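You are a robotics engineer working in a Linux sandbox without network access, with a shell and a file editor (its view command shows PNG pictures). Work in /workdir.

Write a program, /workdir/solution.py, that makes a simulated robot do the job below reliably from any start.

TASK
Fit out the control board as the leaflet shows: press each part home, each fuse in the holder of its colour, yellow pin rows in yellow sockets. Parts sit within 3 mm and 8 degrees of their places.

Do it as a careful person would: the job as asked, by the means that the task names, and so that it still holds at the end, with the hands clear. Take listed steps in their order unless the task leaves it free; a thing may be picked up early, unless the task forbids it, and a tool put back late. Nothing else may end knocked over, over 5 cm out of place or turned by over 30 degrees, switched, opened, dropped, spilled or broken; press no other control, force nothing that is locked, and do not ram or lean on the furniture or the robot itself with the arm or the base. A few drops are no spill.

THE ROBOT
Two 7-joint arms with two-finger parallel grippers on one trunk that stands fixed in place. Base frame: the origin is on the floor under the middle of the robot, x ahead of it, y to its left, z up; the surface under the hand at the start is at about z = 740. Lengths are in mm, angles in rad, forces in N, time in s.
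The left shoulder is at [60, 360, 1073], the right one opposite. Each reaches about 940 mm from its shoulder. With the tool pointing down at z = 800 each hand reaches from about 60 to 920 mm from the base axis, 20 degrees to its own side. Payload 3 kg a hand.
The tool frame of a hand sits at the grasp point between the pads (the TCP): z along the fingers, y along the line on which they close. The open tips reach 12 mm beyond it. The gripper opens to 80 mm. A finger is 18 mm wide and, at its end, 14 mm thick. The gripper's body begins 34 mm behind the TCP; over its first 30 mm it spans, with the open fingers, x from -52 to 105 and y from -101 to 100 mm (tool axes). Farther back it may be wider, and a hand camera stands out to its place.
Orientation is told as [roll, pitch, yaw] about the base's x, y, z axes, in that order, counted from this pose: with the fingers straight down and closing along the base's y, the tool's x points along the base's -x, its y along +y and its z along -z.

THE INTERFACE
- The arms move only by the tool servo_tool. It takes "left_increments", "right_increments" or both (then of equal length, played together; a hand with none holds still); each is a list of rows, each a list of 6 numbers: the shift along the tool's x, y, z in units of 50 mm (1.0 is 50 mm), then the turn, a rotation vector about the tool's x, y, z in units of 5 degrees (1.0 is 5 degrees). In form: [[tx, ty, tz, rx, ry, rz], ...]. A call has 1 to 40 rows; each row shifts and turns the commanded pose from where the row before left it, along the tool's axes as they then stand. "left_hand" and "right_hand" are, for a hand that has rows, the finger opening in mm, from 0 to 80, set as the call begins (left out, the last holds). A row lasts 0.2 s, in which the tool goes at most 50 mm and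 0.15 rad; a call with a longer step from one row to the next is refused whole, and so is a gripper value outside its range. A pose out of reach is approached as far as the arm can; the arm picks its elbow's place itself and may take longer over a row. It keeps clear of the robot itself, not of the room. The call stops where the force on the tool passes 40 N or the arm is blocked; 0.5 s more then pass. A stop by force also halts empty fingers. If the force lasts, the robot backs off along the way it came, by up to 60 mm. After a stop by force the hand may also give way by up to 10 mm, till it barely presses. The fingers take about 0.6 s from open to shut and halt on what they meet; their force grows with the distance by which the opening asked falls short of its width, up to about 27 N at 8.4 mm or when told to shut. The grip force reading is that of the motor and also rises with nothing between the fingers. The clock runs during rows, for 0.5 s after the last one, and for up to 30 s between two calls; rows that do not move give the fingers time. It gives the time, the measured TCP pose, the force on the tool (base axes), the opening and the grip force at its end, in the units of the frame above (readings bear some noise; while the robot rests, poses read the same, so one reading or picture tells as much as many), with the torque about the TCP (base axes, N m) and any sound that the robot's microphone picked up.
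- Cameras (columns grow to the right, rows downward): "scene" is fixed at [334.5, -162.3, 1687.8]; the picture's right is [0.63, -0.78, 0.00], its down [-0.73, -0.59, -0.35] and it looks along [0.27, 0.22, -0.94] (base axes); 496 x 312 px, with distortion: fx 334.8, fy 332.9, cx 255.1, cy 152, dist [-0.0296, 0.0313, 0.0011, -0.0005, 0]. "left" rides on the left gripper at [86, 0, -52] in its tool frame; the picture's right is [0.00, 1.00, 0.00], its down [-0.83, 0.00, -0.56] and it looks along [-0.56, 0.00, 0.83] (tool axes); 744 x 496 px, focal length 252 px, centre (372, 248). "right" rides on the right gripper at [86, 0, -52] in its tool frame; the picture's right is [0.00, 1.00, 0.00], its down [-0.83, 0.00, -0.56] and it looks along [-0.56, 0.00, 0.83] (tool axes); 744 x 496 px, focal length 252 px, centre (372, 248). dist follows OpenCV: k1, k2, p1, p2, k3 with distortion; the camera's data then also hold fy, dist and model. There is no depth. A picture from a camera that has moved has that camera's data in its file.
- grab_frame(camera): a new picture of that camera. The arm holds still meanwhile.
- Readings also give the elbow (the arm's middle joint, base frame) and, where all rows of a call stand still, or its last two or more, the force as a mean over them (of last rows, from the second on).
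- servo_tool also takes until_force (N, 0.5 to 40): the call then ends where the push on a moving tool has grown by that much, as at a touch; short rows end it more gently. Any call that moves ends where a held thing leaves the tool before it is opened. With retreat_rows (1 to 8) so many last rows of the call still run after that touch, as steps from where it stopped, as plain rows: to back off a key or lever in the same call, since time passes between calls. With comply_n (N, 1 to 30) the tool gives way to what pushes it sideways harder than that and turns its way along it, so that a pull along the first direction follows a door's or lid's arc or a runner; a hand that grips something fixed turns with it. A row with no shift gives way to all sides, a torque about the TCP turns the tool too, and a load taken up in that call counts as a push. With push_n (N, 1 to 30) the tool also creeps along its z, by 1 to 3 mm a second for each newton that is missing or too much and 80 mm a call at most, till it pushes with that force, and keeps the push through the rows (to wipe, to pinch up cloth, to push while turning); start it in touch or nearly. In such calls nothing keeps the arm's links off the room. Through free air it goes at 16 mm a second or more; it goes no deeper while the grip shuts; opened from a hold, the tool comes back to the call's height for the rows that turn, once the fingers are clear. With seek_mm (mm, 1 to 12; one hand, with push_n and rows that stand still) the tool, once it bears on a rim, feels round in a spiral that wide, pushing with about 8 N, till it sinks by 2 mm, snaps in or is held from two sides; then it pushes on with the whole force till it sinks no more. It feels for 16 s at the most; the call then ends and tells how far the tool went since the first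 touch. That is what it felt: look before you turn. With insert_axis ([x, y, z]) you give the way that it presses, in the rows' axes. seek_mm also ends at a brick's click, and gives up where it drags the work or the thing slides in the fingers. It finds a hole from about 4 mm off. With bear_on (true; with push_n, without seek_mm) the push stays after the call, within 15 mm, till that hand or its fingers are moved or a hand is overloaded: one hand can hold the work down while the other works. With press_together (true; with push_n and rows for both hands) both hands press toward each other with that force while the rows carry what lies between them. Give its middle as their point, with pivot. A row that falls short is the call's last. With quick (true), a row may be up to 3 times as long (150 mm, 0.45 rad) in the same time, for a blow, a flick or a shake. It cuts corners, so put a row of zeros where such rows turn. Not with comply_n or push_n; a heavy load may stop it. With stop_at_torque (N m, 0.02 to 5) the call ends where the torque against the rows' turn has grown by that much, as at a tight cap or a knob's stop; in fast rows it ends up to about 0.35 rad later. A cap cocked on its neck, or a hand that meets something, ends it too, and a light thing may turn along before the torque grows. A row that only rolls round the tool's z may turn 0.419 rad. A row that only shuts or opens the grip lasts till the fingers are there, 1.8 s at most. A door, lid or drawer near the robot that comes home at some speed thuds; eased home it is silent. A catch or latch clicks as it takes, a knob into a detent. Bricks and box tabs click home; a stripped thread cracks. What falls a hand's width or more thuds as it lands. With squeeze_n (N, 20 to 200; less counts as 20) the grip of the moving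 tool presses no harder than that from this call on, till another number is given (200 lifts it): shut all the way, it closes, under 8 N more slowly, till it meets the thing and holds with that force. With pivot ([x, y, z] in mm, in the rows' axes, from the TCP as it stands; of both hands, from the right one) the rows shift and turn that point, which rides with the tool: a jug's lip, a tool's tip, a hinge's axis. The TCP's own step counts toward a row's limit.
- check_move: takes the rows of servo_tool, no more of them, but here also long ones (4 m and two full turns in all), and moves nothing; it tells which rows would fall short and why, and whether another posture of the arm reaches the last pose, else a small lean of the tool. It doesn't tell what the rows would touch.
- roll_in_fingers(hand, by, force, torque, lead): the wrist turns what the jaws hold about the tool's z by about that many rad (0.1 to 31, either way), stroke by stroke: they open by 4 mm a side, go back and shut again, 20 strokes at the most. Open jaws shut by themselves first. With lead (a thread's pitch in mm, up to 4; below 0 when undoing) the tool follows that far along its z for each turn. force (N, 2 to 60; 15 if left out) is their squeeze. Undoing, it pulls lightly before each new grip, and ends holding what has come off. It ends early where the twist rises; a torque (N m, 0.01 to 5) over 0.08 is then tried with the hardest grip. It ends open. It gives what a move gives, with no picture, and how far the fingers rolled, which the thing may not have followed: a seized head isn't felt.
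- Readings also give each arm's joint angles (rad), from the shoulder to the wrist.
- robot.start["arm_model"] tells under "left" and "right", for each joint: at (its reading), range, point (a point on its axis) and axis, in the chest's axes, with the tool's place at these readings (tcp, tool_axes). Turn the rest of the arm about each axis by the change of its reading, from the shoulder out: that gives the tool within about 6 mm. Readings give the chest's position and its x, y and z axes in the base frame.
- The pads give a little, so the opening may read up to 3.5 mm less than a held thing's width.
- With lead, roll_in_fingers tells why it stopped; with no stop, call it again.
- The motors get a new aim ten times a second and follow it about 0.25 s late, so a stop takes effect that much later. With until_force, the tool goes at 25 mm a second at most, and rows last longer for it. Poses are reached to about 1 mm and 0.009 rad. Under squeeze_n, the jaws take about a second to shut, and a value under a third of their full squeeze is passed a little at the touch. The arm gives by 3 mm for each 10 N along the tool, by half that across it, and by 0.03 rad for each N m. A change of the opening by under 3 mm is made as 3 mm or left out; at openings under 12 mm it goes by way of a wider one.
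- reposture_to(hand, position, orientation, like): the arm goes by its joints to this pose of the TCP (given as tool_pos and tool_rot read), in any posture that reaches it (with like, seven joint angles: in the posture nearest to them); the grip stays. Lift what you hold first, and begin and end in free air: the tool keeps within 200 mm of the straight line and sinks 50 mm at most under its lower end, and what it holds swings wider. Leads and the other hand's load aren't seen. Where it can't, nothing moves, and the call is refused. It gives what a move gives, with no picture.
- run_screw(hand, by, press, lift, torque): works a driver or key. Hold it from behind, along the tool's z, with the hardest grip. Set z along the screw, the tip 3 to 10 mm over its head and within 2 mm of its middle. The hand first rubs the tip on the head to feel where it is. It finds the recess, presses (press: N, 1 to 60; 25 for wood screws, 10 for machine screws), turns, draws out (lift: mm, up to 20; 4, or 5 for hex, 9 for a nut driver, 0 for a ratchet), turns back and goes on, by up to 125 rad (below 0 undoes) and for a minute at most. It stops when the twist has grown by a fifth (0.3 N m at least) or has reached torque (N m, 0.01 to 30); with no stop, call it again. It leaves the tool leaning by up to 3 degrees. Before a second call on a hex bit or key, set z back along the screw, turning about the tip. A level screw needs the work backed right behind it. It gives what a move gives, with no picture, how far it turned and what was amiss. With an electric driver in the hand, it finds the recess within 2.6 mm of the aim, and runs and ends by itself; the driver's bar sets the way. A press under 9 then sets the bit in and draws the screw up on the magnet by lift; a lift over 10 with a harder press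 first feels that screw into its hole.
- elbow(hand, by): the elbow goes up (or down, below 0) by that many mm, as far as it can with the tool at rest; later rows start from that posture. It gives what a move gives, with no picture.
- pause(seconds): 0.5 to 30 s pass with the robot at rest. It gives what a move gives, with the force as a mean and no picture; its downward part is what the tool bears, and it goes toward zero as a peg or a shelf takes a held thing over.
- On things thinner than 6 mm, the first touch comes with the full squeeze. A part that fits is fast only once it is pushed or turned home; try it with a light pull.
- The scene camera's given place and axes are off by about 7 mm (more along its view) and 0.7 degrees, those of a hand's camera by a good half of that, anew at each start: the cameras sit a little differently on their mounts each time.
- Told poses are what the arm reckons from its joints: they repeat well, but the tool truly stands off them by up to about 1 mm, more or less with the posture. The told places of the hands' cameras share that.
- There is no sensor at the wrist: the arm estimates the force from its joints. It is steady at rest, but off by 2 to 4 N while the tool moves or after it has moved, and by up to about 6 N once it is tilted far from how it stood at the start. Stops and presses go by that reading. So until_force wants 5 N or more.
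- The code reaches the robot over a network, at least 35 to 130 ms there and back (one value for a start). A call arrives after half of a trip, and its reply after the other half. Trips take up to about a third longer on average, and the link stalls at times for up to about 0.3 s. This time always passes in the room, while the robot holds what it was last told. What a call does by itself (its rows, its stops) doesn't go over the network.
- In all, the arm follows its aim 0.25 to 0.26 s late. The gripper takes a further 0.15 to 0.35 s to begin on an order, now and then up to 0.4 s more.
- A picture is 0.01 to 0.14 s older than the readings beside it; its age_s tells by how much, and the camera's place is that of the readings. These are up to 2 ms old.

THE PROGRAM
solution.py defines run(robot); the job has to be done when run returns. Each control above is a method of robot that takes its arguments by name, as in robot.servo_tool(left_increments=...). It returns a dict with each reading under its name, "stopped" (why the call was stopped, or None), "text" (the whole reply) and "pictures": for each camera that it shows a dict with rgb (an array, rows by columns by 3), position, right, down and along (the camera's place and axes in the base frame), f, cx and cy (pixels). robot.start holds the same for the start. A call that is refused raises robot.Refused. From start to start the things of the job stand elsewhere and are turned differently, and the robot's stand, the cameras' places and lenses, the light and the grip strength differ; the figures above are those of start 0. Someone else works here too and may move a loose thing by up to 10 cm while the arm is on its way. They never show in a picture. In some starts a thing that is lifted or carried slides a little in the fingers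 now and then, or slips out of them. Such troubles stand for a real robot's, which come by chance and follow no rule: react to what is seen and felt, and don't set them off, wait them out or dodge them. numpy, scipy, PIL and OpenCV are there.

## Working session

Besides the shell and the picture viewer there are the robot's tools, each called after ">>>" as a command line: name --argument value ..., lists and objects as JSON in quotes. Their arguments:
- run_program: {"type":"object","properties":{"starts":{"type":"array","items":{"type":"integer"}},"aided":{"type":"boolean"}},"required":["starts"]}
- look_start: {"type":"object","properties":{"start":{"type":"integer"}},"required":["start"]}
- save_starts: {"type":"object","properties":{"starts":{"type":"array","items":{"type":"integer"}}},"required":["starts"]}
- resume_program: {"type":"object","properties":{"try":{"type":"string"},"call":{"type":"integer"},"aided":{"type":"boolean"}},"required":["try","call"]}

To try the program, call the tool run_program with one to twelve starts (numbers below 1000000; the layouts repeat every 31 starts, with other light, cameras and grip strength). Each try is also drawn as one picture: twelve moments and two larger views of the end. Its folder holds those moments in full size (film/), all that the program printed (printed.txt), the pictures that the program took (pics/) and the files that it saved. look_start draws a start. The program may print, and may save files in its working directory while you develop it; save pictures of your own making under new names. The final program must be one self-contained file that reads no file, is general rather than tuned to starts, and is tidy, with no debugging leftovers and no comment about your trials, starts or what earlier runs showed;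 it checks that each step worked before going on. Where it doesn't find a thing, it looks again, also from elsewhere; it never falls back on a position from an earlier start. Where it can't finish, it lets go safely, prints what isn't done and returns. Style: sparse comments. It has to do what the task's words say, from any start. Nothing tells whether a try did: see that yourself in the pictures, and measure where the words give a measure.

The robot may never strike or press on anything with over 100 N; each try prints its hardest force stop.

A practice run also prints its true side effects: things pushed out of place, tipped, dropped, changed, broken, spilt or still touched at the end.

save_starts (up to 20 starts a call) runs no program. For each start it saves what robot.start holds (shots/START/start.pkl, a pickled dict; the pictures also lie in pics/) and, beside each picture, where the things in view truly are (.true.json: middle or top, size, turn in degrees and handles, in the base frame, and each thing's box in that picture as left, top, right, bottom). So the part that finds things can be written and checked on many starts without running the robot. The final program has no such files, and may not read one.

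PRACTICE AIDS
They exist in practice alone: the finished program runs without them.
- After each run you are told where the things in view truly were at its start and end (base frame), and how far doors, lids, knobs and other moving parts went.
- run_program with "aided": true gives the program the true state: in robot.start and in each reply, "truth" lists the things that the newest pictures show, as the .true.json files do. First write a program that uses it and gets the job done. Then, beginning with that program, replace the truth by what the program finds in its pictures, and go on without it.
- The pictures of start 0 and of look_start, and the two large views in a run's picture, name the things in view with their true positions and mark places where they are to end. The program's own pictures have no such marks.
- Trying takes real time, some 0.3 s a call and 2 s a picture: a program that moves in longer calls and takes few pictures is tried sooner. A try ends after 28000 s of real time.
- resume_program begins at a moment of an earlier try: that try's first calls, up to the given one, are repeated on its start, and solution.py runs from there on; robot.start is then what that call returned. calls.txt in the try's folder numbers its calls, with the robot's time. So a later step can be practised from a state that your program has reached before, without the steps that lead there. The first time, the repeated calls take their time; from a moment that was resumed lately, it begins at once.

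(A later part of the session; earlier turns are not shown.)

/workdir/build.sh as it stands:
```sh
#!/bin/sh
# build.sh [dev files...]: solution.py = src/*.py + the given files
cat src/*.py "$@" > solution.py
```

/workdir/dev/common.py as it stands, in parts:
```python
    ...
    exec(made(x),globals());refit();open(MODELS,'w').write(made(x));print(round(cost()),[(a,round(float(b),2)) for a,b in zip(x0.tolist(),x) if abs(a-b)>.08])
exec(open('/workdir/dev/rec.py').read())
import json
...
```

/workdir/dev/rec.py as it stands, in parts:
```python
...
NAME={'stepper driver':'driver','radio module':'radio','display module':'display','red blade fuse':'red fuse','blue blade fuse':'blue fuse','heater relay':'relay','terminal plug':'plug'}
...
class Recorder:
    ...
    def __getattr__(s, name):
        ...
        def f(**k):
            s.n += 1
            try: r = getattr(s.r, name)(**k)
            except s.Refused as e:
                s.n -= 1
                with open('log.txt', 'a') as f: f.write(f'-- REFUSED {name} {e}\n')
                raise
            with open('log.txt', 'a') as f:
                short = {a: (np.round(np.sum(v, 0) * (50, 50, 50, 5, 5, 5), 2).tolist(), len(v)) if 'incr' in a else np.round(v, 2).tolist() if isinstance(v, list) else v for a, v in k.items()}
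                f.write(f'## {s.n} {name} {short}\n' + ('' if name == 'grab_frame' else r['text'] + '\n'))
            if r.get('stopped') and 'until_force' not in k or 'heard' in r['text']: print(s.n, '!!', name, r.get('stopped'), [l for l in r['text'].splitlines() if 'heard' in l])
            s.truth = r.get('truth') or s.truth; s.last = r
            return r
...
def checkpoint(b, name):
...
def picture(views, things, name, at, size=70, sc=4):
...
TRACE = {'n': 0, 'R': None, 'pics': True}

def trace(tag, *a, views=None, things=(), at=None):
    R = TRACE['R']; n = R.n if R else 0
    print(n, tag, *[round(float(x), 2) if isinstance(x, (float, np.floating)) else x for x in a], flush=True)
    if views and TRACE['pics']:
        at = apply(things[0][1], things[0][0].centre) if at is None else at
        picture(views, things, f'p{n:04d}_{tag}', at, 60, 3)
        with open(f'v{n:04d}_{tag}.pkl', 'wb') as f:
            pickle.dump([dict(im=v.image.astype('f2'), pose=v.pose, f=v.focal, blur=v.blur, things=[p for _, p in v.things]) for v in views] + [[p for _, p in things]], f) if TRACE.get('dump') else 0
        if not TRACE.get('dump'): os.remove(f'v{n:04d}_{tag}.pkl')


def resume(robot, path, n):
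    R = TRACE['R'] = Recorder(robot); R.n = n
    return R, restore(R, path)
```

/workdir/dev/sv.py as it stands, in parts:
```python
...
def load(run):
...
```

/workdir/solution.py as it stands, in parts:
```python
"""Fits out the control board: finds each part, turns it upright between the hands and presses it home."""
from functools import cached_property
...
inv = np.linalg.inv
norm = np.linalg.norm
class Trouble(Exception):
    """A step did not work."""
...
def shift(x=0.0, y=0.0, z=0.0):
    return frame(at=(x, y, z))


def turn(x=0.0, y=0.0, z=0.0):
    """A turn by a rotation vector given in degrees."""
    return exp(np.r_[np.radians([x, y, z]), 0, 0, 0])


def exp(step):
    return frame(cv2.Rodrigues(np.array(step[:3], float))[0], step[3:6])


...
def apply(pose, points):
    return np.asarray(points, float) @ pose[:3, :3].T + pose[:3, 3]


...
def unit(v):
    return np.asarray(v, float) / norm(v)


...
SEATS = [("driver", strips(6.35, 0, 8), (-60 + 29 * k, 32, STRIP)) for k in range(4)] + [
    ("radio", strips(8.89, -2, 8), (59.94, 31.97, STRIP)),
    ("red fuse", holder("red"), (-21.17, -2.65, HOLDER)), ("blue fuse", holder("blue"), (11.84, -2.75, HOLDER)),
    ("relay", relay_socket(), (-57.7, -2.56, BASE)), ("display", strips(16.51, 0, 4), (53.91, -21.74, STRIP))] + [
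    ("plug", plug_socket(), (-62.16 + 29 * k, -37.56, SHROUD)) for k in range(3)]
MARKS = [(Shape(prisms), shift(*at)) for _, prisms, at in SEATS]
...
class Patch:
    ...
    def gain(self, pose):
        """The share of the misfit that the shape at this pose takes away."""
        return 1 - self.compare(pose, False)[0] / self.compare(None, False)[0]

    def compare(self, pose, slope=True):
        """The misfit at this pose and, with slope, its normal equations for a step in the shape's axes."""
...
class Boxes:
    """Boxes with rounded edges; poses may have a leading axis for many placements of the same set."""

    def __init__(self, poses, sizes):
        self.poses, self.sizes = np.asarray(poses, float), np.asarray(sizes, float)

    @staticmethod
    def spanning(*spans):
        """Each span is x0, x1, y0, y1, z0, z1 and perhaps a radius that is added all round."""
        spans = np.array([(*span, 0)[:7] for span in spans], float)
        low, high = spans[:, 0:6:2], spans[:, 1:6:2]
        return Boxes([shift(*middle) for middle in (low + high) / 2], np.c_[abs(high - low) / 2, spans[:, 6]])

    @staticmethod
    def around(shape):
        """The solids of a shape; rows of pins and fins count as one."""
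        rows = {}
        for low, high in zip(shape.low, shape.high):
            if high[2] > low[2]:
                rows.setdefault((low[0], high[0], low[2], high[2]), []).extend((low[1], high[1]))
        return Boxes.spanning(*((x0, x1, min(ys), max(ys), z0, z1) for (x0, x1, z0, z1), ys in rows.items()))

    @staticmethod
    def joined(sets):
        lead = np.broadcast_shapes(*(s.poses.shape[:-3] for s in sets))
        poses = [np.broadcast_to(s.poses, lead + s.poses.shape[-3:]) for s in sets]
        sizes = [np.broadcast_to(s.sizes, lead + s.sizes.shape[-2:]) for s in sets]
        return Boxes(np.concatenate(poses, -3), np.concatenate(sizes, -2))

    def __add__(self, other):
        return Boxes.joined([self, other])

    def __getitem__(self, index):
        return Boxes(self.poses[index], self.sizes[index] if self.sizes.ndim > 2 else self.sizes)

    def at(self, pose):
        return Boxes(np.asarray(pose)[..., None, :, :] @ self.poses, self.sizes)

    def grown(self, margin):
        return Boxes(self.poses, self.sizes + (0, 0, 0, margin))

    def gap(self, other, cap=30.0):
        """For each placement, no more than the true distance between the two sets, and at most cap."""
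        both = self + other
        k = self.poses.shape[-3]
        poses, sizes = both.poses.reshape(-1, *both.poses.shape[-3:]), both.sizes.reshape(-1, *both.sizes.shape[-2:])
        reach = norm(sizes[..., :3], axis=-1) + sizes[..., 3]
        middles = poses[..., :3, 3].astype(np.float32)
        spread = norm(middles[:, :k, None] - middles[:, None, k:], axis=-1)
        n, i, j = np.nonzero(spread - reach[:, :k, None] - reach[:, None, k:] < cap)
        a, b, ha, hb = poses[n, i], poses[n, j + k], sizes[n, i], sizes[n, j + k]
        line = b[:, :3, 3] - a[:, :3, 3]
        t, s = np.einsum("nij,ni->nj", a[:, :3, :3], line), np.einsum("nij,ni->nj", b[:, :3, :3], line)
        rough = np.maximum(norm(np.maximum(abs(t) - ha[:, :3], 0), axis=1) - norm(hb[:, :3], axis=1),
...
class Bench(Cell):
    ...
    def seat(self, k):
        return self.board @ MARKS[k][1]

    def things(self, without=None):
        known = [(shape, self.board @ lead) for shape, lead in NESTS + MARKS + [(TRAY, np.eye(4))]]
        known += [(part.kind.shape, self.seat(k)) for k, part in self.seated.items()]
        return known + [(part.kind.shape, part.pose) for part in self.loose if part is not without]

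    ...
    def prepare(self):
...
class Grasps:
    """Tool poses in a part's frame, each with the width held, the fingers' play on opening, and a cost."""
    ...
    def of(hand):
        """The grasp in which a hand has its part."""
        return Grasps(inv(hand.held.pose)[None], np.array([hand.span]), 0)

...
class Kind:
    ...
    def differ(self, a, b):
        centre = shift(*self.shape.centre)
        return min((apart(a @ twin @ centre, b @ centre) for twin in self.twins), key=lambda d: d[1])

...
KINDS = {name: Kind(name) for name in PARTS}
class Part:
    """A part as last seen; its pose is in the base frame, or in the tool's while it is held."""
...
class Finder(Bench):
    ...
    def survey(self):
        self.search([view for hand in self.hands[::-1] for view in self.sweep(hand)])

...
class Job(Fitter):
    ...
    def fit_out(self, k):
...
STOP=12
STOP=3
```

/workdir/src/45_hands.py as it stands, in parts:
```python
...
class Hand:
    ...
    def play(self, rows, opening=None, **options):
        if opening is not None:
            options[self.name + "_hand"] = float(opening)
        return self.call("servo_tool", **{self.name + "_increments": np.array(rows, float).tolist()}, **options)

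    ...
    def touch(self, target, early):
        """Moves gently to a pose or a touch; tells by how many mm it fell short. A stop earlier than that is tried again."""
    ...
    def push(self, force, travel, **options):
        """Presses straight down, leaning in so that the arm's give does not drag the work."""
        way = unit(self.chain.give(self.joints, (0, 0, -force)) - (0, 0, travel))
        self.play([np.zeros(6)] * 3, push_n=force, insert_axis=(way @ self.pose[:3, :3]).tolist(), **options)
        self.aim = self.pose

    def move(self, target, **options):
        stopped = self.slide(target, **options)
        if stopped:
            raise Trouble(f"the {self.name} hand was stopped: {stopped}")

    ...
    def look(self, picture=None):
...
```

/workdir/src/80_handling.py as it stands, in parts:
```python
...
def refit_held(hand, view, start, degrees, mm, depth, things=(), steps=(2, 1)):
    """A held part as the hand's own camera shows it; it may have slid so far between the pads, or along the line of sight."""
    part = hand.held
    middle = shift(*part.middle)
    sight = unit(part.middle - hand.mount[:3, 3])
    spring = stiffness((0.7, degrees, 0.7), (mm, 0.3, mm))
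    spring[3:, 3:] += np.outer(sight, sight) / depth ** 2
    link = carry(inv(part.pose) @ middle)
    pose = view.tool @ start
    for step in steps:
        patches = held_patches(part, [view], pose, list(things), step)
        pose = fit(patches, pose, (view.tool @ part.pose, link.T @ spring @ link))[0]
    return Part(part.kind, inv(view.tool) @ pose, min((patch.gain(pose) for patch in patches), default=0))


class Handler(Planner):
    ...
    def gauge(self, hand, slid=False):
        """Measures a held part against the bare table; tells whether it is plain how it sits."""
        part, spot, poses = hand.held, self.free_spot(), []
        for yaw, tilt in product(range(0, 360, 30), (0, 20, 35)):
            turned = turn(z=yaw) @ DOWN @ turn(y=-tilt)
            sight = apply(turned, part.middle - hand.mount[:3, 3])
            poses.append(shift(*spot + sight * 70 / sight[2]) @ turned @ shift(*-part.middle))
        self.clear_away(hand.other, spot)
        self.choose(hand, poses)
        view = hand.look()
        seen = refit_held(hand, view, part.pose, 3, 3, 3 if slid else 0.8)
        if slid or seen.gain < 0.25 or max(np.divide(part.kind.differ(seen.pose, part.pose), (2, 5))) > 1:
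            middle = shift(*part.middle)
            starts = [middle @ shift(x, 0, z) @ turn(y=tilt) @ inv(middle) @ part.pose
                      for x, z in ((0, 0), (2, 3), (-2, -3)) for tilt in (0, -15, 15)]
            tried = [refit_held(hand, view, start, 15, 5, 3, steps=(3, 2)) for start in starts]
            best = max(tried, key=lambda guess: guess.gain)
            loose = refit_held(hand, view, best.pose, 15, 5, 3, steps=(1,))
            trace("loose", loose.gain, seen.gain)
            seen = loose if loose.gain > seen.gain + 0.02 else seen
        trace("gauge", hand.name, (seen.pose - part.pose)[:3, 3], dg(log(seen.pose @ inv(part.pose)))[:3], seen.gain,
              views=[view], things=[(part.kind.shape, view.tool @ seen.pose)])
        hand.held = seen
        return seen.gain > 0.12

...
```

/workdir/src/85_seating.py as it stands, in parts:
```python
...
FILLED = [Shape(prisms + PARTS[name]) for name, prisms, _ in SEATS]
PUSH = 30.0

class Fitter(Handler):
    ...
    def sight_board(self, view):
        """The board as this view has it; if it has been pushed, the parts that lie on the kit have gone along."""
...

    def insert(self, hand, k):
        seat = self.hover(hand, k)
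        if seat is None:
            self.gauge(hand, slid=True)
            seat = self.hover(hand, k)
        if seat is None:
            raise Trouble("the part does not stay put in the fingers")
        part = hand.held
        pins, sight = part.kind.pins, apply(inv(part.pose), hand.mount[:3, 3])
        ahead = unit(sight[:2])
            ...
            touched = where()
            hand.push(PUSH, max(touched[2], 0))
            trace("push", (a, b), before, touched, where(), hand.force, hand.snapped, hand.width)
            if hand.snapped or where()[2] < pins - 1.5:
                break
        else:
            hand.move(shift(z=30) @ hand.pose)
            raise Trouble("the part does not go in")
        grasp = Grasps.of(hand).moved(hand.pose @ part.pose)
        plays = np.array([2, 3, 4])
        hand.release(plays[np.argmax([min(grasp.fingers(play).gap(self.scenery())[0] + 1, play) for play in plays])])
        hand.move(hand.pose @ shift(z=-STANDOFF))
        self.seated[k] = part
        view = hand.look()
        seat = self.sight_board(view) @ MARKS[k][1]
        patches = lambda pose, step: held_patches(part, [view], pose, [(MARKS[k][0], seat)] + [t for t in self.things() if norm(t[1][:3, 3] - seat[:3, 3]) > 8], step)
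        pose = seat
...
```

View /workdir/v/a.png

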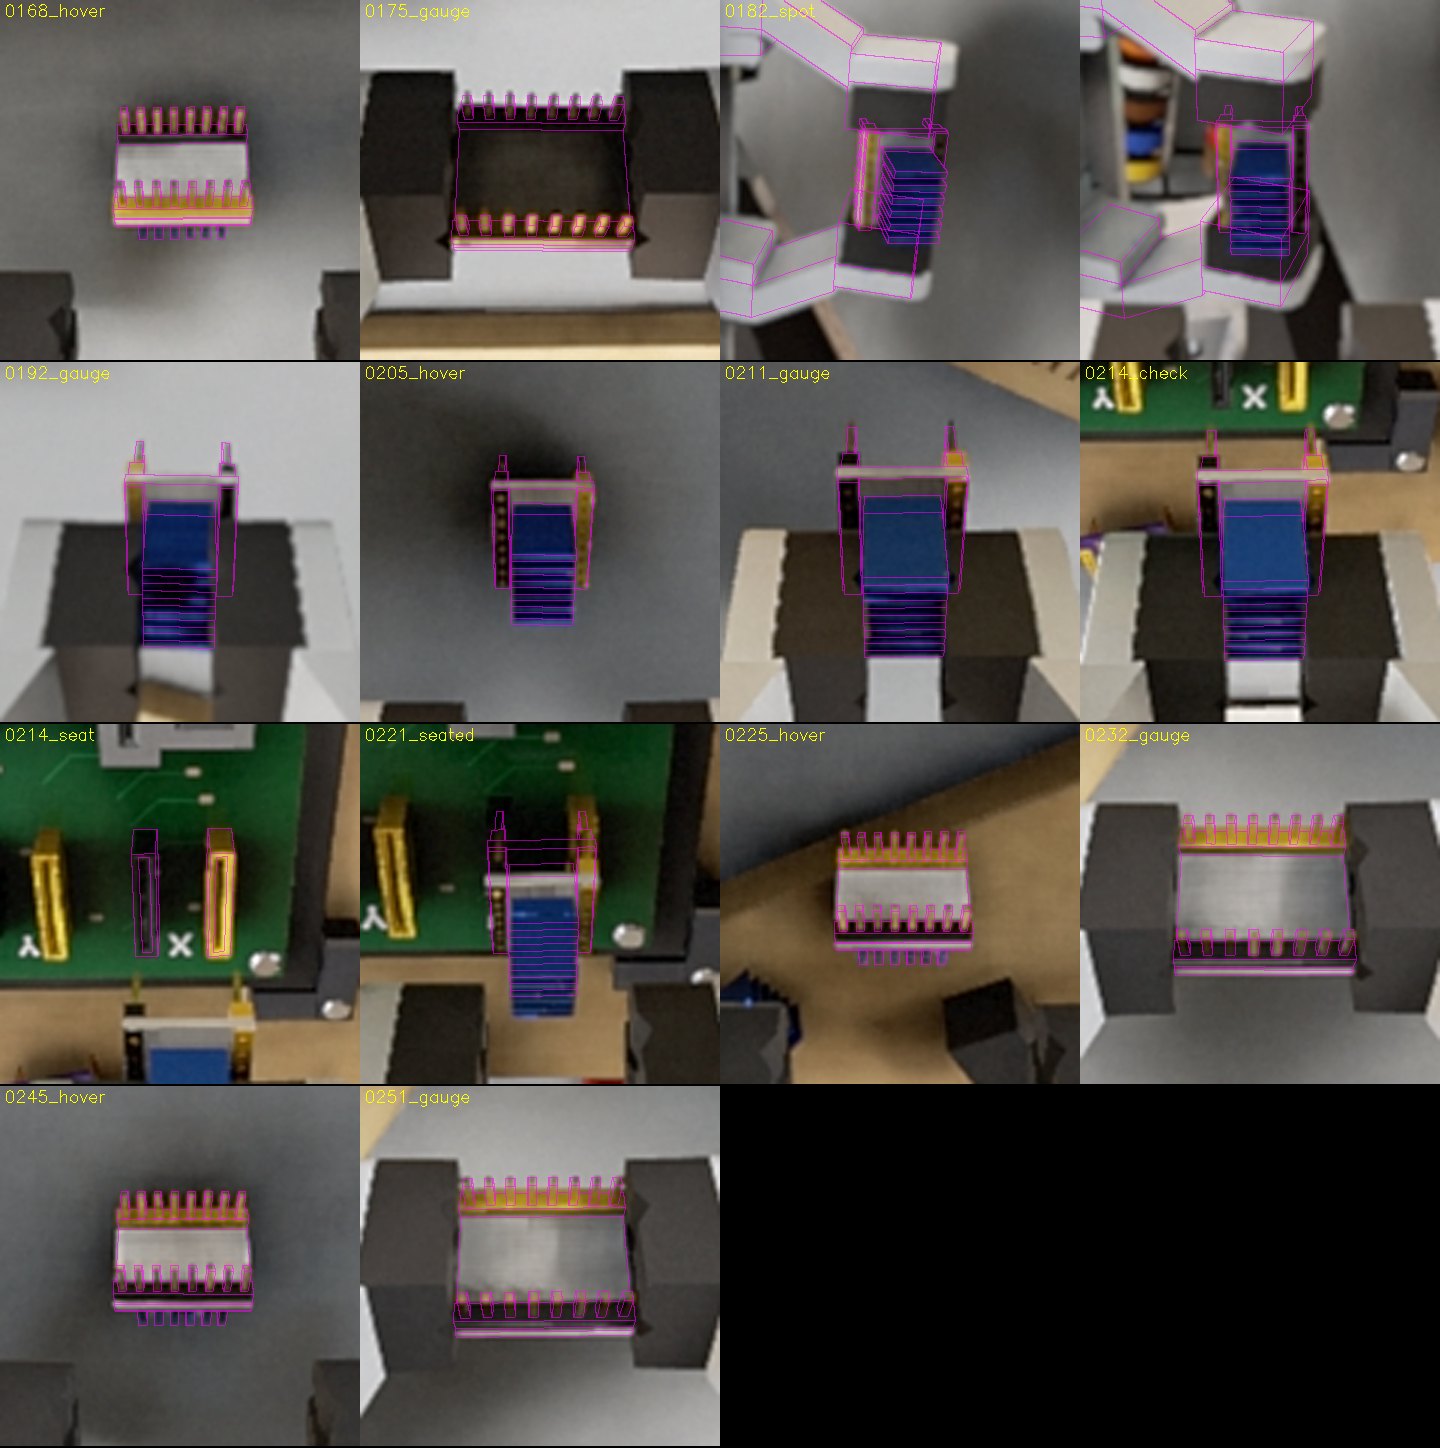

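```bash
cd /workdir
sed -n '/## 215 /,/## 220 /p' runs/025_start2/log.txt | grep -E "^##|left_tool_pos|left_contact|^t:|stopp|push|heard" | cut -c1-260; ls runs/025_start2/pics | tail -3; python3 - <<'E'
import json,glob
print(json.dumps(json.load(open(glob.glob('/workdir/shots/2/pics/*scene.true.json')[0])))[:900])
E
```

```text
## 215 servo_tool {'left_increments': ([-1.67, -0.11, 22.34, -0.12, 0.22, -0.32], 1)}
t: 384.1
left_tool_pos: [689.4, 69.3, 805.0]
left_contact_force: [-1.0, 0.9, -0.4]
## 216 servo_tool {'left_increments': ([-0.25, -0.04, 4.89, 0.01, -0.1, 0.05], 1)}
t: 384.9
left_tool_pos: [689.7, 69.2, 800.2]
left_contact_force: [-1.2, 0.6, 0.7]
## 217 servo_tool {'left_increments': ([-0.35, -0.02, 8.08, 0.01, -0.1, 0.05], 1), 'until_force': 6.0}
t: 386.0
left_tool_pos: [690.1, 69.3, 796.5]
left_contact_force: [-0.8, 0.5, 1.5]
stopped in row 1 (left hand): the force on the tool changed by as much as was asked; the commanded pose now lies on the row's line, as far along as the tool got
## 218 servo_tool {'left_increments': ([0.0, 0.0, 0.0, 0.0, 0.0, 0.0], 3), 'push_n': 30.0, 'insert_axis': [0.25, 0.14, 0.96]}
t: 387.2
left_tool_pos: [689.8, 69.4, 796.4]
left_contact_force: [4.1, -0.8, 23.3]
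## 219 servo_tool {'left_increments': ([0.0, 0.0, 0.0, 0.0, 0.0, 0.0], 1), 'left_hand': 17.4}
t: 388.9
left_tool_pos: [689.7, 69.5, 796.2]
left_contact_force: [-0.6, 0.4, 0.5]
## 220 servo_tool {'left_increments': ([0.06, 0.07, -31.87, -0.0, -0.0, -0.0], 1)}
406_left.png
412_left.json
412_left.png
{"time_s": 0.0, "things": [{"name": "stepper driver", "centre": [744.0, 181.0, 761.0], "size": [15.0, 20.0, 22.0], "yaw": -77.0, "tilt": 105, "foot_top_z": [751.0, 771.0], "box": [160, 142, 171, 153]}, {"name": "stepper driver", "centre": [760.0, 137.0, 761.0], "size": [15.0, 20.0, 22.0], "yaw": 153.0, "tilt": 105, "foot_top_z": [751.0, 771.0], "box": [176, 131, 185, 140]}, {"name": "stepper driver", "centre": [648.0, 220.0, 761.0], "size": [15.0, 20.0, 22.0], "yaw": 157.0, "tilt": 105, "foot_top_z": [751.0, 771.0], "box": [157, 184, 167, 192]}, {"name": "stepper driver", "centre": [678.0, 329.0, 747.0], "size": [15.0, 20.0, 22.0], "yaw": -97.0, "tilt": 105, "foot_top_z": [737.0, 757.0], "box": [115, 188, 123, 197]}, {"name": "radio module", "centre": [754.0, 43.0, 761.0], "size": [21.0, 26.0, 14.0], "yaw": 103.0, "tilt": 0, "foot_top_z": [754.0, 768.0], "box": [210, 119, 223, 131]}, {"n
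```

```bash
cd /workdir && python3 - <<'E'
s=open('src/85_seating.py').read()
i=s.index('        part = hand.held\n        pins, sight');j=s.index('        grasp = Grasps.of(hand).moved')
s=s[:i]+'''        part = hand.held
        if not self.feel_in(hand, seat):
            hand.move(shift(z=30) @ hand.pose)
            raise Trouble(f"the {part.kind.name} does not go in")
        view = hand.look()
        true = inv(view.tool) @ self.sight_board(view) @ MARKS[k][1]
        trace("home", (inv(true) @ part.pose)[:3, 3], views=[view], things=[(part.kind.shape, view.tool @ true)])
'''+s[j:]
s=s.replace('''    def insert(self, hand, k):
''','''    @staticmethod
    def feel_in(hand, seat):
        """Tries the likeliest aims in turn till the part sinks in. Its place is least certain along the camera's sight."""
        part, random = hand.held, np.random.default_rng(0)
        rim, sight = part.kind.pins + 0.3, unit(-apply(inv(part.pose), hand.mount[:3, 3]))
        errors = random.normal(0, 0.4, (3000, 3)) + random.normal(0, 1.4, (3000, 1)) * sight
        aims, odds, hand.snapped = errors[:400, :2] * -1, np.ones(len(errors)), False

        def where():
            return (inv(seat) @ hand.pose @ part.pose)[:3, 3]

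        def enters(aim):
            return np.exp(-(((aim[..., None, :] + errors[:, :2]) / CAPTURE) ** 4).sum(-1))

        for attempt in range(10):
            aim = aims[np.argmax(enters(aims) @ odds)]
            if attempt:
                hand.move(seat @ shift(*where()[:2], rim + 4) @ inv(part.pose))
            for height in (7, 3, 5, 3, 5, 3):
                hand.move(seat @ shift(*aim, rim + height) @ inv(part.pose))
                if height == 3 and norm(where()[:2] - aim) < 0.4:
                    break
            above = where()
            hand.touch(seat @ shift(*aim, -1) @ inv(part.pose), rim + 4)
            touched = where()
            for _ in range(3):
                height = where()[2]
                hand.push(PUSH, max(height, 0))
                if hand.snapped or where()[2] > height - 0.6:
                    break
            trace("push", aim, above, touched, where(), hand.force, hand.snapped, hand.width)
            if hand.snapped or where()[2] < touched[2] - 0.65 * rim:
                return True
            odds *= 1 - 0.95 * enters(above[:2])
            if not attempt:
                odds *= np.exp(-(touched[2] + errors[:, 2] - rim) ** 2) + 0.05
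        return False

    def insert(self, hand, k):
''')
s=s.replace("PUSH = 30.0","PUSH, CAPTURE = 30.0, 0.7")
open('src/85_seating.py','w').write(s)

s=open('src/45_hands.py').read()
s=s.replace("self.play([np.zeros(6)] * 3, push_n","self.play([np.zeros(6)] * 6, push_n")
open('src/45_hands.py','w').write(s)

s=open('src/80_handling.py').read()
s=s.replace('''    return Part(part.kind, inv(view.tool) @ pose, min((patch.gain(pose) for patch in patches), default=0))
''','''    moves = [view.tool[:3, :3] @ way * 1.5 for axis in (np.eye(3)[1], np.cross(sight, (0, 1, 0))) for way in (axis, -axis)]
    here, *aside = (sum(patch.compare(shift(*move) @ pose, False)[0] for patch in patches) for move in [np.zeros(3)] + moves)
    return Part(part.kind, inv(view.tool) @ pose, min(aside) / max(here, 1) - 1)
''')
i=s.index("        if slid or seen.gain < 0.25");j=s.index('        trace("gauge"')
s=s[:i]+'''        if slid or seen.gain < 0.1 or max(np.divide(part.kind.differ(seen.pose, part.pose), (2, 5))) > 1:
            middle = shift(*part.middle)
            starts = [middle @ shift(x, 0, z) @ turn(y=tilt) @ inv(middle) @ part.pose
                      for x, z in ((0, 0), (2, 3), (-2, -3)) for tilt in (0, -15, 15)]
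            tried = [refit_held(hand, view, start, 15, 5, 1.5, steps=(3, 2)) for start in starts]
            best = max(tried, key=lambda guess: guess.gain)
            loose = refit_held(hand, view, best.pose, 15, 5, 1.5, steps=(1,))
            trace("loose", loose.gain, seen.gain)
            seen = loose if loose.gain > 1.2 * seen.gain + 0.02 else seen
        trace("prior", views=[view], things=[(part.kind.shape, view.tool @ part.pose)])
'''+s[j:]
s=s.replace("return seen.gain > 0.12","return seen.gain > 0.03")
s=s.replace("seen = refit_held(hand, view, part.pose, 3, 3, 3 if slid else 0.8)","seen = refit_held(hand, view, part.pose, 3, 3, 1.5 if slid else 0.8)")
open('src/80_handling.py','w').write(s)

s=open('dev/rec.py').read()
i=s.index('def trace(');j=s.index('def resume(')
s=s[:i]+'''def trace(tag, *a, views=None, things=(), at=None):
    R = TRACE['R']; n = R.n if R else 0; err = []; t = None
    if R and R.truth and views and tag != 'seat':
        shape, pose = things[0]; c = apply(pose, shape.centre) - TRACE.get('off', 0)
        t = min((t for t in R.truth if t['name'] in NAME), key=lambda t: norm(t['centre'] - c), default=None)
        if t and norm(t['centre'] - c) < 15:
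            d = t['centre'] - c; s = unit(c - views[-1].pose[:3, 3]); y = views[-1].pose[:3, 0]
            err = ['| true', np.round([d @ s, d @ y, d @ np.cross(s, y)], 1), round(t['tilt'] - np.degrees(np.arccos(pose[2, 2].clip(-1, 1))), 1)]
    print(n, tag, *[round(float(x), 2) if isinstance(x, (float, np.floating)) else x for x in a], *err, flush=True)
    if views and TRACE['pics']:
        at = apply(things[0][1], things[0][0].centre) if at is None else at
        if tag != 'prior': picture(views, things, f'p{n:04d}_{tag}', at, 60, 3)
        kind = [k for k, v in KINDS.items() if v.shape is things[0][0]]
        with open(f'v{n:04d}_{tag}.pkl', 'wb') as f:
            pickle.dump(dict(views=[dict(im=v.image.astype('f2') if tag not in ('prior', 'seat') else None, pose=v.pose, f=v.focal, blur=v.blur, tool=v.tool, width=v.width) for v in views],
                             poses=[p for _, p in things], kind=kind, truth=t, off=TRACE.get('off'), args=[x for x in a if not isinstance(x, Exception)]), f)


'''+s[j:]
s=s.replace("if r.get('stopped') and 'until_force' not in k or 'heard' in r['text']","if r.get('stopped') and 'until_force' not in k or 'heard' in r['text'] and 'snap' not in r['text']")
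open('dev/rec.py','w').write(s)
E
cat > dev/main.py <<'E'
def report(R,b,k):
    c=apply(b.seat(k),KINDS[SEATS[k][0]].shape.centre)-TRACE['off']
    print('==',k,SEATS[k][0],k in b.seated,[(np.round(t['centre']-c,1).tolist(),t['yaw'],t['tilt']) for t in R.truth or [] if t['name'] in NAME and norm(t['centre']-c)<12],'ck',R.n,flush=True)
def offset(R,b):
    if not hasattr(b,'off'):
        t=[t for t in R.truth or [] if t['name']=='control board']
        b.off=b.board[:3,3]-np.r_[t[0]['centre'][:2],766.2] if t else np.zeros(3)
    TRACE['off']=b.off;print('off',b.off)
def go(R,b,stop=12):
    for k in range(stop):
        if k in b.seated:continue
        t0=time.time();b.fit_out(k);report(R,b,k);checkpoint(b,f'ck{R.n}');print('real',round(time.time()-t0))
        if k not in b.seated:break
def run(robot):
    if CK:
        R,b=resume(robot,CK,int(CK.split('ck')[-1][:-4]));offset(R,b)
    else:
        R=TRACE['R']=Recorder(robot);b=Job(R);b.prepare();offset(R,b);checkpoint(b,f'ck{R.n}');b.survey();checkpoint(b,f'ck{R.n}');print('surveyed',R.n,len(b.loose))
    go(R,b,STOP)
E
cat > mk.sh <<'E'
#!/bin/sh
# mk.sh STOP [RUN CALL]: dev build that does the seats below STOP, perhaps from a checkpoint
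./build.sh dev/rec.py dev/main.py
echo "STOP=$1" >> solution.py
if [ -n "$2" ]; then echo "CK='$(ls -d /workdir/runs/$2_*)/ck$3.pkl'" >> solution.py; else echo "CK=None" >> solution.py; fi
python3 -m py_compile solution.py && tail -2 solution.py
E
chmod +x mk.sh; ./mk.sh 12 025 164
```

```text
STOP=12
CK='/workdir/runs/025_start2/ck164.pkl'
```

>>> resume_program --try "025_start2" --call 164 --aided true

```text
start 2: the program ran to its end; ended at 1188 s after 729 calls; force stops 3, the hardest at 40 N; side effects: cb radio is still touched; picture: runs/026_start2/film.png
truly, at the start (base frame, mm): stepper driver middle [744.0, 181.0, 761.0], turned -77.0 degrees; stepper driver middle [760.0, 137.0, 761.0], turned 153.0 degrees; stepper driver middle [648.0, 220.0, 761.0], turned 157.0 degrees; stepper driver middle [678.0, 329.0, 747.0], turned -97.0 degrees; radio module middle [754.0, 43.0, 761.0], turned 103.0 degrees; display module middle [763.0, 251.0, 754.0], turned 8.0 degrees; red blade fuse middle [791.0, 89.0, 742.0], turned 74.0 degrees; blue blade fuse middle [653.0, -194.0, 756.0], turned 152.0 degrees; heater relay middle [725.0, -274.0, 748.0], turned -66.0 degrees; terminal plug middle [694.0, -269.0, 752.0], turned -17.0 degrees; terminal plug middle [673.0, -305.0, 746.0], turned -37.0 degrees; terminal plug middle [748.0, -231.0, 760.0], turned 66.0 degrees; teal t-shirt middle [642.0, -483.0, 784.0], its own corners (two of the hem, then the upper outer ends) [[650.0, -577.0, 743.0], [623.0, -473.0, 742.0], [771.0, -564.0, 752.0], [583.0, -552.0, 741.0]], the middle of its top edge [675.0, -373.0, 745.0], 12% lying open; control board middle [655.0, 10.0, 765.0], turned -90.0 degrees; control kit board middle [655.0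, 10.0, 753.0], turned -90.0 degrees
truly, at the end (base frame, mm): stepper driver middle [671.0, 2.0, 777.0], turned -93.0 degrees; stepper driver middle [669.0, 27.0, 783.0], turned -92.0 degrees; stepper driver middle [670.0, -27.0, 777.0], turned -93.0 degrees; stepper driver middle [671.0, 56.0, 782.0], turned -93.0 degrees; radio module middle [522.0, -79.0, 810.0], turned -60.0 degrees; display module middle [763.0, 247.0, 754.0], turned 15.0 degrees; red blade fuse middle [791.0, 89.0, 742.0], turned 74.0 degrees; blue blade fuse middle [626.0, -207.0, 756.0], turned 150.0 degrees; heater relay middle [724.0, -289.0, 748.0], turned -86.0 degrees; terminal plug middle [690.0, -282.0, 751.0], turned -13.0 degrees; terminal plug middle [673.0, -305.0, 746.0], turned -37.0 degrees; terminal plug middle [720.0, -247.0, 760.0], turned 64.0 degrees; control board middle [638.0, -3.0, 765.0], turned -93.0 degrees; control kit board middle [638.0, -2.0, 753.0], turned -93.0 degrees; teal t-shirt middle [642.0, -483.0, 784.0], its own corners (two of the hem, then the upper outer ends) [[650.0, -577.0, 743.0], [623.0, -473.0, 742.0], [771.0, -564.0, 752.0], [583.0, -552.0, 741.0]], the middle of its top edge [675.0, -373.0, 745.0], 12% lying open; controller leaflet middle [937.0, 78.0, 873.0], turned -90.0 degrees
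.7  5.  27.2] False 25.0
745 push [-0.67 -0.13] [-0.52 -0.18  8.38] [-0.62 -0.17  0.38] [ 0.03 -1.73  0.59] [ 9.   4.3 27.9] False 25.0
752 push [-2.04  0.32] [-1.98  0.05  8.87] [-1.71 -0.09  0.48] [-1.2  -1.54  0.6 ] [10.7  4.4 28.4] False 25.0
761 push [ 2.28 -0.38] [ 2.81 -0.34  8.38] [ 2.18 -0.26  0.49] [ 3.05 -2.03  0.3 ] [ 8.4  4.5 27.4] False 25.0
762 TROUBLE the radio does not go in
765 laid [-0.08 -0.2  -0.44] 0.0
774 route 4 radio 5.78 right [474.   7. 746.] 0.0 True
779 hover [-0.26 -0.26 -0.1 ] 0.47 0.06 | true [-0.8  1.6  0.1] -1.0
781 down [ 0.04 -0.   -0.2  -0.35  0.14 -0.07] 0.0 [0.8 0.8 0. ]
782 grip 25.0 25.32
785 prior | true [0.9 0.8 1.3] 0.7
785 gauge right [-0.94 -0.61 -0.2 ] [0.12 0.45 0.05] 0.14 | true [0.2 1.4 0.6] 0.7
787 check [-0.01 -0.87 -0.01] [ 0.2  -0.14 -0.38] 0.16 | true [0.  1.6 0.6] 0.9
787 board [-0.    0.02  0.32 -0.43  0.43 -0.4 ] -0.27
787 seat
791 push [-0.03  0.03] [-0.28  0.24  9.42] [ 0.32  0.34 -0.58] [ 1.7  -3.31 -0.56] [ 7.6  2.5 28. ] False 25.0
800 push [0.91 0.  ] [1.62 0.14 8.52] [ 0.86 -0.04 -0.38] [ 2.03 -3.45 -0.46] [ 8.9  1.  28.8] False 25.0
809 push [ 0.52 -0.11] [ 0.86 -0.25  9.22] [ 0.86 -0.26 -0.58] [ 2.03 -3.55 -0.56] [ 9.2  1.9 28.1] False 25.0
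818 push [-1.34  0.02] [-1.47 -0.5   8.92] [-1.81  0.41 -0.59] [-0.33 -2.88 -0.57] [ 7.6  3.3 29.7] False 25.0
827 push [-1.35  0.25] [-0.94  0.23  8.62] [-1.65  0.41 -0.49] [ 0.02 -3.21 -0.58] [ 7.7  1.9 28. ] False 25.0
836 push [ 0.09 -0.17] [ 0.01 -0.22  8.41] [-0.01 -0.23 -0.59] [ 1.15 -3.32 -0.67] [ 8.3  5.3 27.5] False 25.0
843 push [-2.06  0.33] [-2.09  0.21  8.81] [-2.08  0.43 -0.49] [-0.62 -3.13 -0.77] [ 8.7  4.  28.2] False 25.0
852 push [0.72 0.5 ] [0.76 0.24 8.12] [ 0.92  0.14 -0.59] [ 2.15 -2.35 -0.37] [ 7.5  3.2 28.2] False 25.0
861 push [ 2.32 -0.15] [2.79 0.24 8.61] [ 2.59 -0.03 -0.69] [ 3.63 -3.44 -0.56] [ 9.   4.1 27.4] False 25.0
870 push [-0.52 -0.69] [-0.41 -0.63  8.61] [-0.41 -0.31 -0.49] [ 0.74 -3.9  -0.67] [ 7.5  2.7 28.4] False 25.0
871 TROUBLE the radio does not go in
874 laid [ 0.57 -0.71  0.22] 0.0
882 route 4 radio 5.79 right [474.   7. 746.] 0.0 True
887 hover [ 0.14 -0.09 -0.17] 0.5 0.09 | true [-0.8  1.6  0.1] -0.8
889 down [-0.37 -0.27  0.21  0.35 -0.1   0.15] 0.0 [0.4 0.7 0.8]
890 grip 25.0 25.32
893 loose 0.02 -0.01
893 prior | true [1.2 0.4 1.1] 0.9
893 gauge right [-0.18 -0.69 -0.65] [-0.05  0.99  0.03] 0.02 | true [1.4 1.1 0.5] 0.1
893 TROUBLE it is not plain how the part is held
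== 4 radio False [] ck 893
real 728
```

```bash
cd /workdir && grep -v -E " (seat|prior|down|grip) ?" runs/026_start2/printed.txt | head -90 | cut -c1-150
```

```text
off [-0.65 -0.26 -0.14]
164 route 0 driver 12.85 left [677. 329. 747.] 105.15 True
168 hover [0.73 0.76 0.04] 0.68 0.75 | true [-0.6  0.  -0.9] -0.7
175 gauge left [0.98 0.02 0.59] [ 0.13  2.99 -0.14] 1.04 | true [-1.3 -0.7  0.6] -4.0
182 spot [ 0.   -0.34  0.22 -0.36 -1.83 -1.39] [0.23, 0.08] grasp [ 0.   -0.8  23.54] [ 0.    0.26 -0.97] 9.17 5.0 6.79 | true [-1.   0.4  0.2] -3.4
185 taken [-0.07  0.22 -0.13 -0.33  0.15 -0.4 ] 8.4 [ 0.5  1.5 -1.4] [-1.9  0.   0.2]
192 loose 1.08 1.01
192 gauge right [-3.6   0.33  0.71] [-0.79 -3.88  0.61] 1.01 | true [-2.8  0.  -0.5] -4.0
194 check [ 0.11 -0.06  0.13] [-0.52  0.81  0.01] 0.25 | true [-2.4  0.6  0.6] 4.3
194 board [-0.12  0.09 -0.21  0.25  1.2   0.16] 0.15
204 push [-0.01  0.02] [0.11 0.06 9.23] [ 0.56 -0.38  3.23] [ 0.73 -5.02 -4.11] [ 2.5  3.6 31.6] False 8.4
205 board [-0.21  0.24  0.06 -0.12 -0.27  0.28] 0.1
205 home [-0.1  -2.5  -3.77] | true [-3.4  0.   1.4] 20.7
208 board [ 0.06  0.14  0.3   0.32 -0.74  0.09] -0.06
== 0 driver True [([0.9, -0.0, 4.0], -89.0, 20)] ck 208
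real 76
209 route 1 driver 13.95 left [761. 137. 761.] 105.15 True
214 hover [-0.87  0.22 -0.07] 0.49 0.56 | true [ 0.1  0.6 -0.1] -0.3
221 gauge left [ 1.05 -0.04  1.43] [-0.3  -1.47 -0.37] 0.36 | true [-2.4  0.6 -0.5] 1.6
228 spot [ 0.09  0.54  0.74  2.7  -0.03 -1.48] [0.34, 0.3] grasp [ 0.   -0.54 22.58] [ 0.    0.26 -0.97] 9.17 5.0 6.54 | true [-2.8 -0.3 -0.6] 0.8
231 taken [-0.29 -0.17  0.11  0.58 -0.1  -0.42] 8.2 [ 1.4  0.8 -1.1] [-3.2 -1.5 -0.7]
236 gauge right [-0.83  0.05  0.55] [-0.12  1.5   0.16] 1.24 | true [-3.7 -0.3  0.1] 1.5
238 check [ 0.32 -0.03  0.3 ] [-0.18  1.7  -0.07] 0.38 | true [-2.9  0.3  0.6] 0.5
238 board [-0.04  0.17 -0.21 -0.15 -0.27  0.49] 0.11
246 push [-0.04 -0.07] [ 0.64 -0.17  8.35] [-0.44  0.43  2.84] [-0.7  -0.01  2.39] [10.8  5.8 27.7] False 8.2
256 push [-0.01 -1.35] [ 0.3  -1.68  8.75] [ 0.52 -1.47  1.75] [ 0.99 -5.66 -4.51] [ 3.7  2.4 31.1] False 8.4
257 board [ 0.02  0.13 -0.09  0.49 -0.33  0.07] -0.05
257 home [-0.31 -3.63 -3.49] | true [-3.  -0.6  2.4] 19.9
260 board [-0.24  0.15 -0.09  0.49 -0.02  0.75] 0.07
== 1 driver True [([-2.2, -0.7, 3.0], -90.0, 17)] ck 260
real 112
261 route 2 driver 15.58 left [744. 180. 761.] 105.15 True
266 hover [-0.35  0.2  -0.09] 0.45 -0.05 | true [-0.6 -0.4 -0.8] -2.0
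266 TROUBLE the driver is no longer at [744. 180. 761.]
273 route 2 driver 16.05 left [744. 181. 761.] 105.15 True
277 hover [ 0.46 -0.23  0.06] 0.56 0.54 | true [0.4 0.7 0.5] 0.1
283 loose 0.56 -0.37
283 gauge left [-0.15  0.06  1.93] [-0.51 -0.61 -0.16] 0.56 | true [-3.4 -1.1 -0. ] -0.6
291 spot [-1.06  0.63  0.   -1.45 -0.61 -2.18] [0.06, 0.0] grasp [ 0.    0.   20.12] [ 0.  0. -1.] 9.17 2.5 8.75 | true [-1.  -0.2  0.5] -0.2
294 taken [-0.05  0.13 -0.12 -0.49  0.11  0.21] 8.4 [ 1.3  0.1 -0.8] [-6.4 -1.2 -1.6]
299 gauge right [-1.58 -0.08  0.59] [ 0.12 -0.31  0.1 ] 1.27 | true [-2.4  0.3 -0.4] -0.3
302 check [ 0.19 -0.03  0.15] [ 0.18  1.   -0.11] 1.08 | true [-1.9  0.2  0.4] -0.6
302 board [ 0.11  0.13  0.12 -0.06 -0.86  0.38] 0.11
308 push [0.02 0.09] [ 0.29 -0.16  9.23] [0.2  0.13 4.13] [0.01 0.13 3.89] [ 3.2  0.2 29.9] False 8.4
318 push [-0.07 -1.3 ] [-0.01 -1.5   8.74] [ 0.1  -1.71  3.74] [ 0.88 -3.08  0.79] [-0.9  1.3 34.3] False 8.4
327 !! servo_tool stopped in row 3 (right hand): the force on the tool passed its limit at 40 N (the readings are from after the stop); the commanded 
328 push [-0.31 -0.62] [ 0.08 -0.9   8.54] [ 0.29 -1.01  3.34] [ 1.01 -2.19  0.78] [10.   4.4 26.7] False 8.4
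338 push [-0.1  -2.24] [-0.25 -1.94  9.34] [ 0.04 -2.32 -0.46] [ 1.12 -4.72 -1.89] [10.6  6.8 26.3] False 8.4
346 push [-0.12  0.52] [-0.17  0.6   8.74] [-0.19  0.83  0.93] [ 1.84 -1.11 -4.6 ] [10.   3.9 28.7] False 8.2
347 board [ 0.13  0.24 -0.06  3.72 -1.39  0.17] 0.0
347 home [-3.27  1.48 -4.17] | true [-2.6 -3.1 -2.1] 7.7
350 board [ 0.08  0.28 -0.16 -1.    0.48  0.95] 0.14
== 2 driver True [([3.5, 6.3, -2.0], -89.0, 0)] ck 350
real 202
351 route 3 driver 18.45 left [648. 218. 761.] 105.15 True
355 hover [-1.12  0.91 -0.06] 0.3 0.54 | true [0.4 0.2 0.1] -0.7
361 gauge left [ 1.51 -0.01  1.38] [-0.36 -1.49 -0.28] 0.97 | true [-2.   0.5 -0.1] 0.6
368 spot [-0.32  0.38  0.53  2.32 -0.03 -1.01] [0.23, 0.07] grasp [-0.    0.   24.12] [ 0.  0. -1.] 9.17 5.0 6.52 | true [-2.  -0.  -0.5] 0.7
371 taken [ 0.16 -0.19 -0.07 -0.21  0.3  -0.68] 7.9 [1.7 1.5 0.1] [-4.1 -0.2 -0.5]
376 gauge right [-0.43  0.22  0.4 ] [-0.53  1.55  0.45] 1.34 | true [-2.7 -0.5  0.5] 0.6
379 check [0.01 0.07 0.03] [-0.14 -0.34  0.03] 0.85 | true [-2.1  0.6  0.8] 1.7
379 board [-0.01  0.11  0.03 -0.59 -0.49  0.45] 0.1
386 push [0.02 0.09] [0.11 0.2  9.23] [-0.19  0.2   4.03] [-0.12 -0.12  2.69] [ 1.7  0.5 32.3] False 7.9
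395 push [ 0.05 -1.24] [ 0.46 -1.98  8.25] [ 0.28 -0.68  2.85] [ 0.17 -0.85  2.7 ] [ 3.7  1.8 29.9] False 7.9
404 push [-0.01 -1.03] [ 0.38 -1.43  8.53] [ 0.28 -1.23  3.13] [ 0.45 -1.5   2.6 ] [ 2.9 -0.1 31.1] False 7.9
414 push [-0.15 -0.98] [-0.01 -0.68  8.34] [-0.3  -1.08  2.74] [ 0.69 -1.37  1.99] [ 2.3  1.7 31.1] False 7.9
424 push [-0.38 -1.83] [ 0.27 -2.33  9.05] [-0.22 -1.63  3.25] [ 0.22 -1.3   2.41] [ 8.4  1.4 29.4] False 8.2
434 push [-0.67 -1.35] [-1.03 -1.7   9.05] [-0.35 -1.98 -0.96] [ 0.09 -2.95 -3.51] [11.8  7.6 26. ] False 8.2
444 push [-0.51 -0.81] [-0.3  -0.43  8.44] [-0.58 -1.22 -1.16] [ 0.65 -4.35 -5.8 ] [11.   7.9 26.4] False 7.9
445 board [-0.03 -0.14  2.55  0.11 -2.18  0.16] -0.36
445 home [ 0.56 -1.94 -5.06] | true [ 1.6  1.3 -1.4] -0.1
448 board [ 0.01  0.01  1.75 -0.01 -1.29 -0.22] -0.58
== 3 driver True [([-0.4, 0.5, -2.0], -89.0, 0)] ck 448
real 204
449 route 4 radio 9.38 left [747.  45. 760.] 0.0 True
454 hover [-0.79 -0.56 -0.1 ] 0.45 -0.31 | true [ 0.6 -7.4  1.9] -1.2
454 TROUBLE the radio is no longer at [747.  45. 760.]
459 route 4 radio 9.06 left [749.  38. 760.] 0.0 True
462 hover [ 0.45 -0.39  0.04] 0.42 0.55 | true [0.3 0.3 1.2] -1.7
469 gauge left [-0.86 -0.13  0.54] [ 0.02 -2.56 -0.06] 0.73 | true [-0.3 -0.7  0.5] -0.3
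471 check [-0.65 -0.15 -0.79] [-0.56 -0.72  0.27] 0.16 | true [-0.1  0.7 -0.6] 2.9
471 board [-0.41 -0.27 -0.19  0.24 -0.15  0.08] -0.18
474 loose 0.73 0.3
474 gauge left [-2.63  0.   -0.74] [-0.21 -6.02  0.09] 0.73 | true [-1.6  0.  -1.3] -10.9
477 check [ 0.08 -0.08  0.1 ] [ 0.01 -0.36 -0.06] 0.14 | true [-1.7  0.6 -1.3] 9.4
477 board [-0.55 -0.32 -0.28  0.56 -0.95 -0.48] -0.05
486 push [-0.03 -0.09] [-0.37  0.11  9.05] [-0.12  0.28  0.55] [-1.4  -1.65 -1.78] [11.4 -6.9 27. ] False 12.0
495 push [ 0.04 -0.85] [-0.16 -0.32  8.71] [-0.81 -1.34 -1.4 ] [-0.9  -2.18 -1.79] [11.  -5.9 27.1] False 12.0
504 push [0.02 0.99] [0.07 1.02 8.44] [-0.08  0.81  0.24] [-0.16  0.68  0.37] [10.3 -6.5 26.2] False 12.0
513 push [ 0.07 -1.19] [ 0.54 -2.23  8.9 ] [-0.35 -0.9   0.32] [-0.47 -1.55  0.23] [10.4 -6.7 27.1] False 12.0
```

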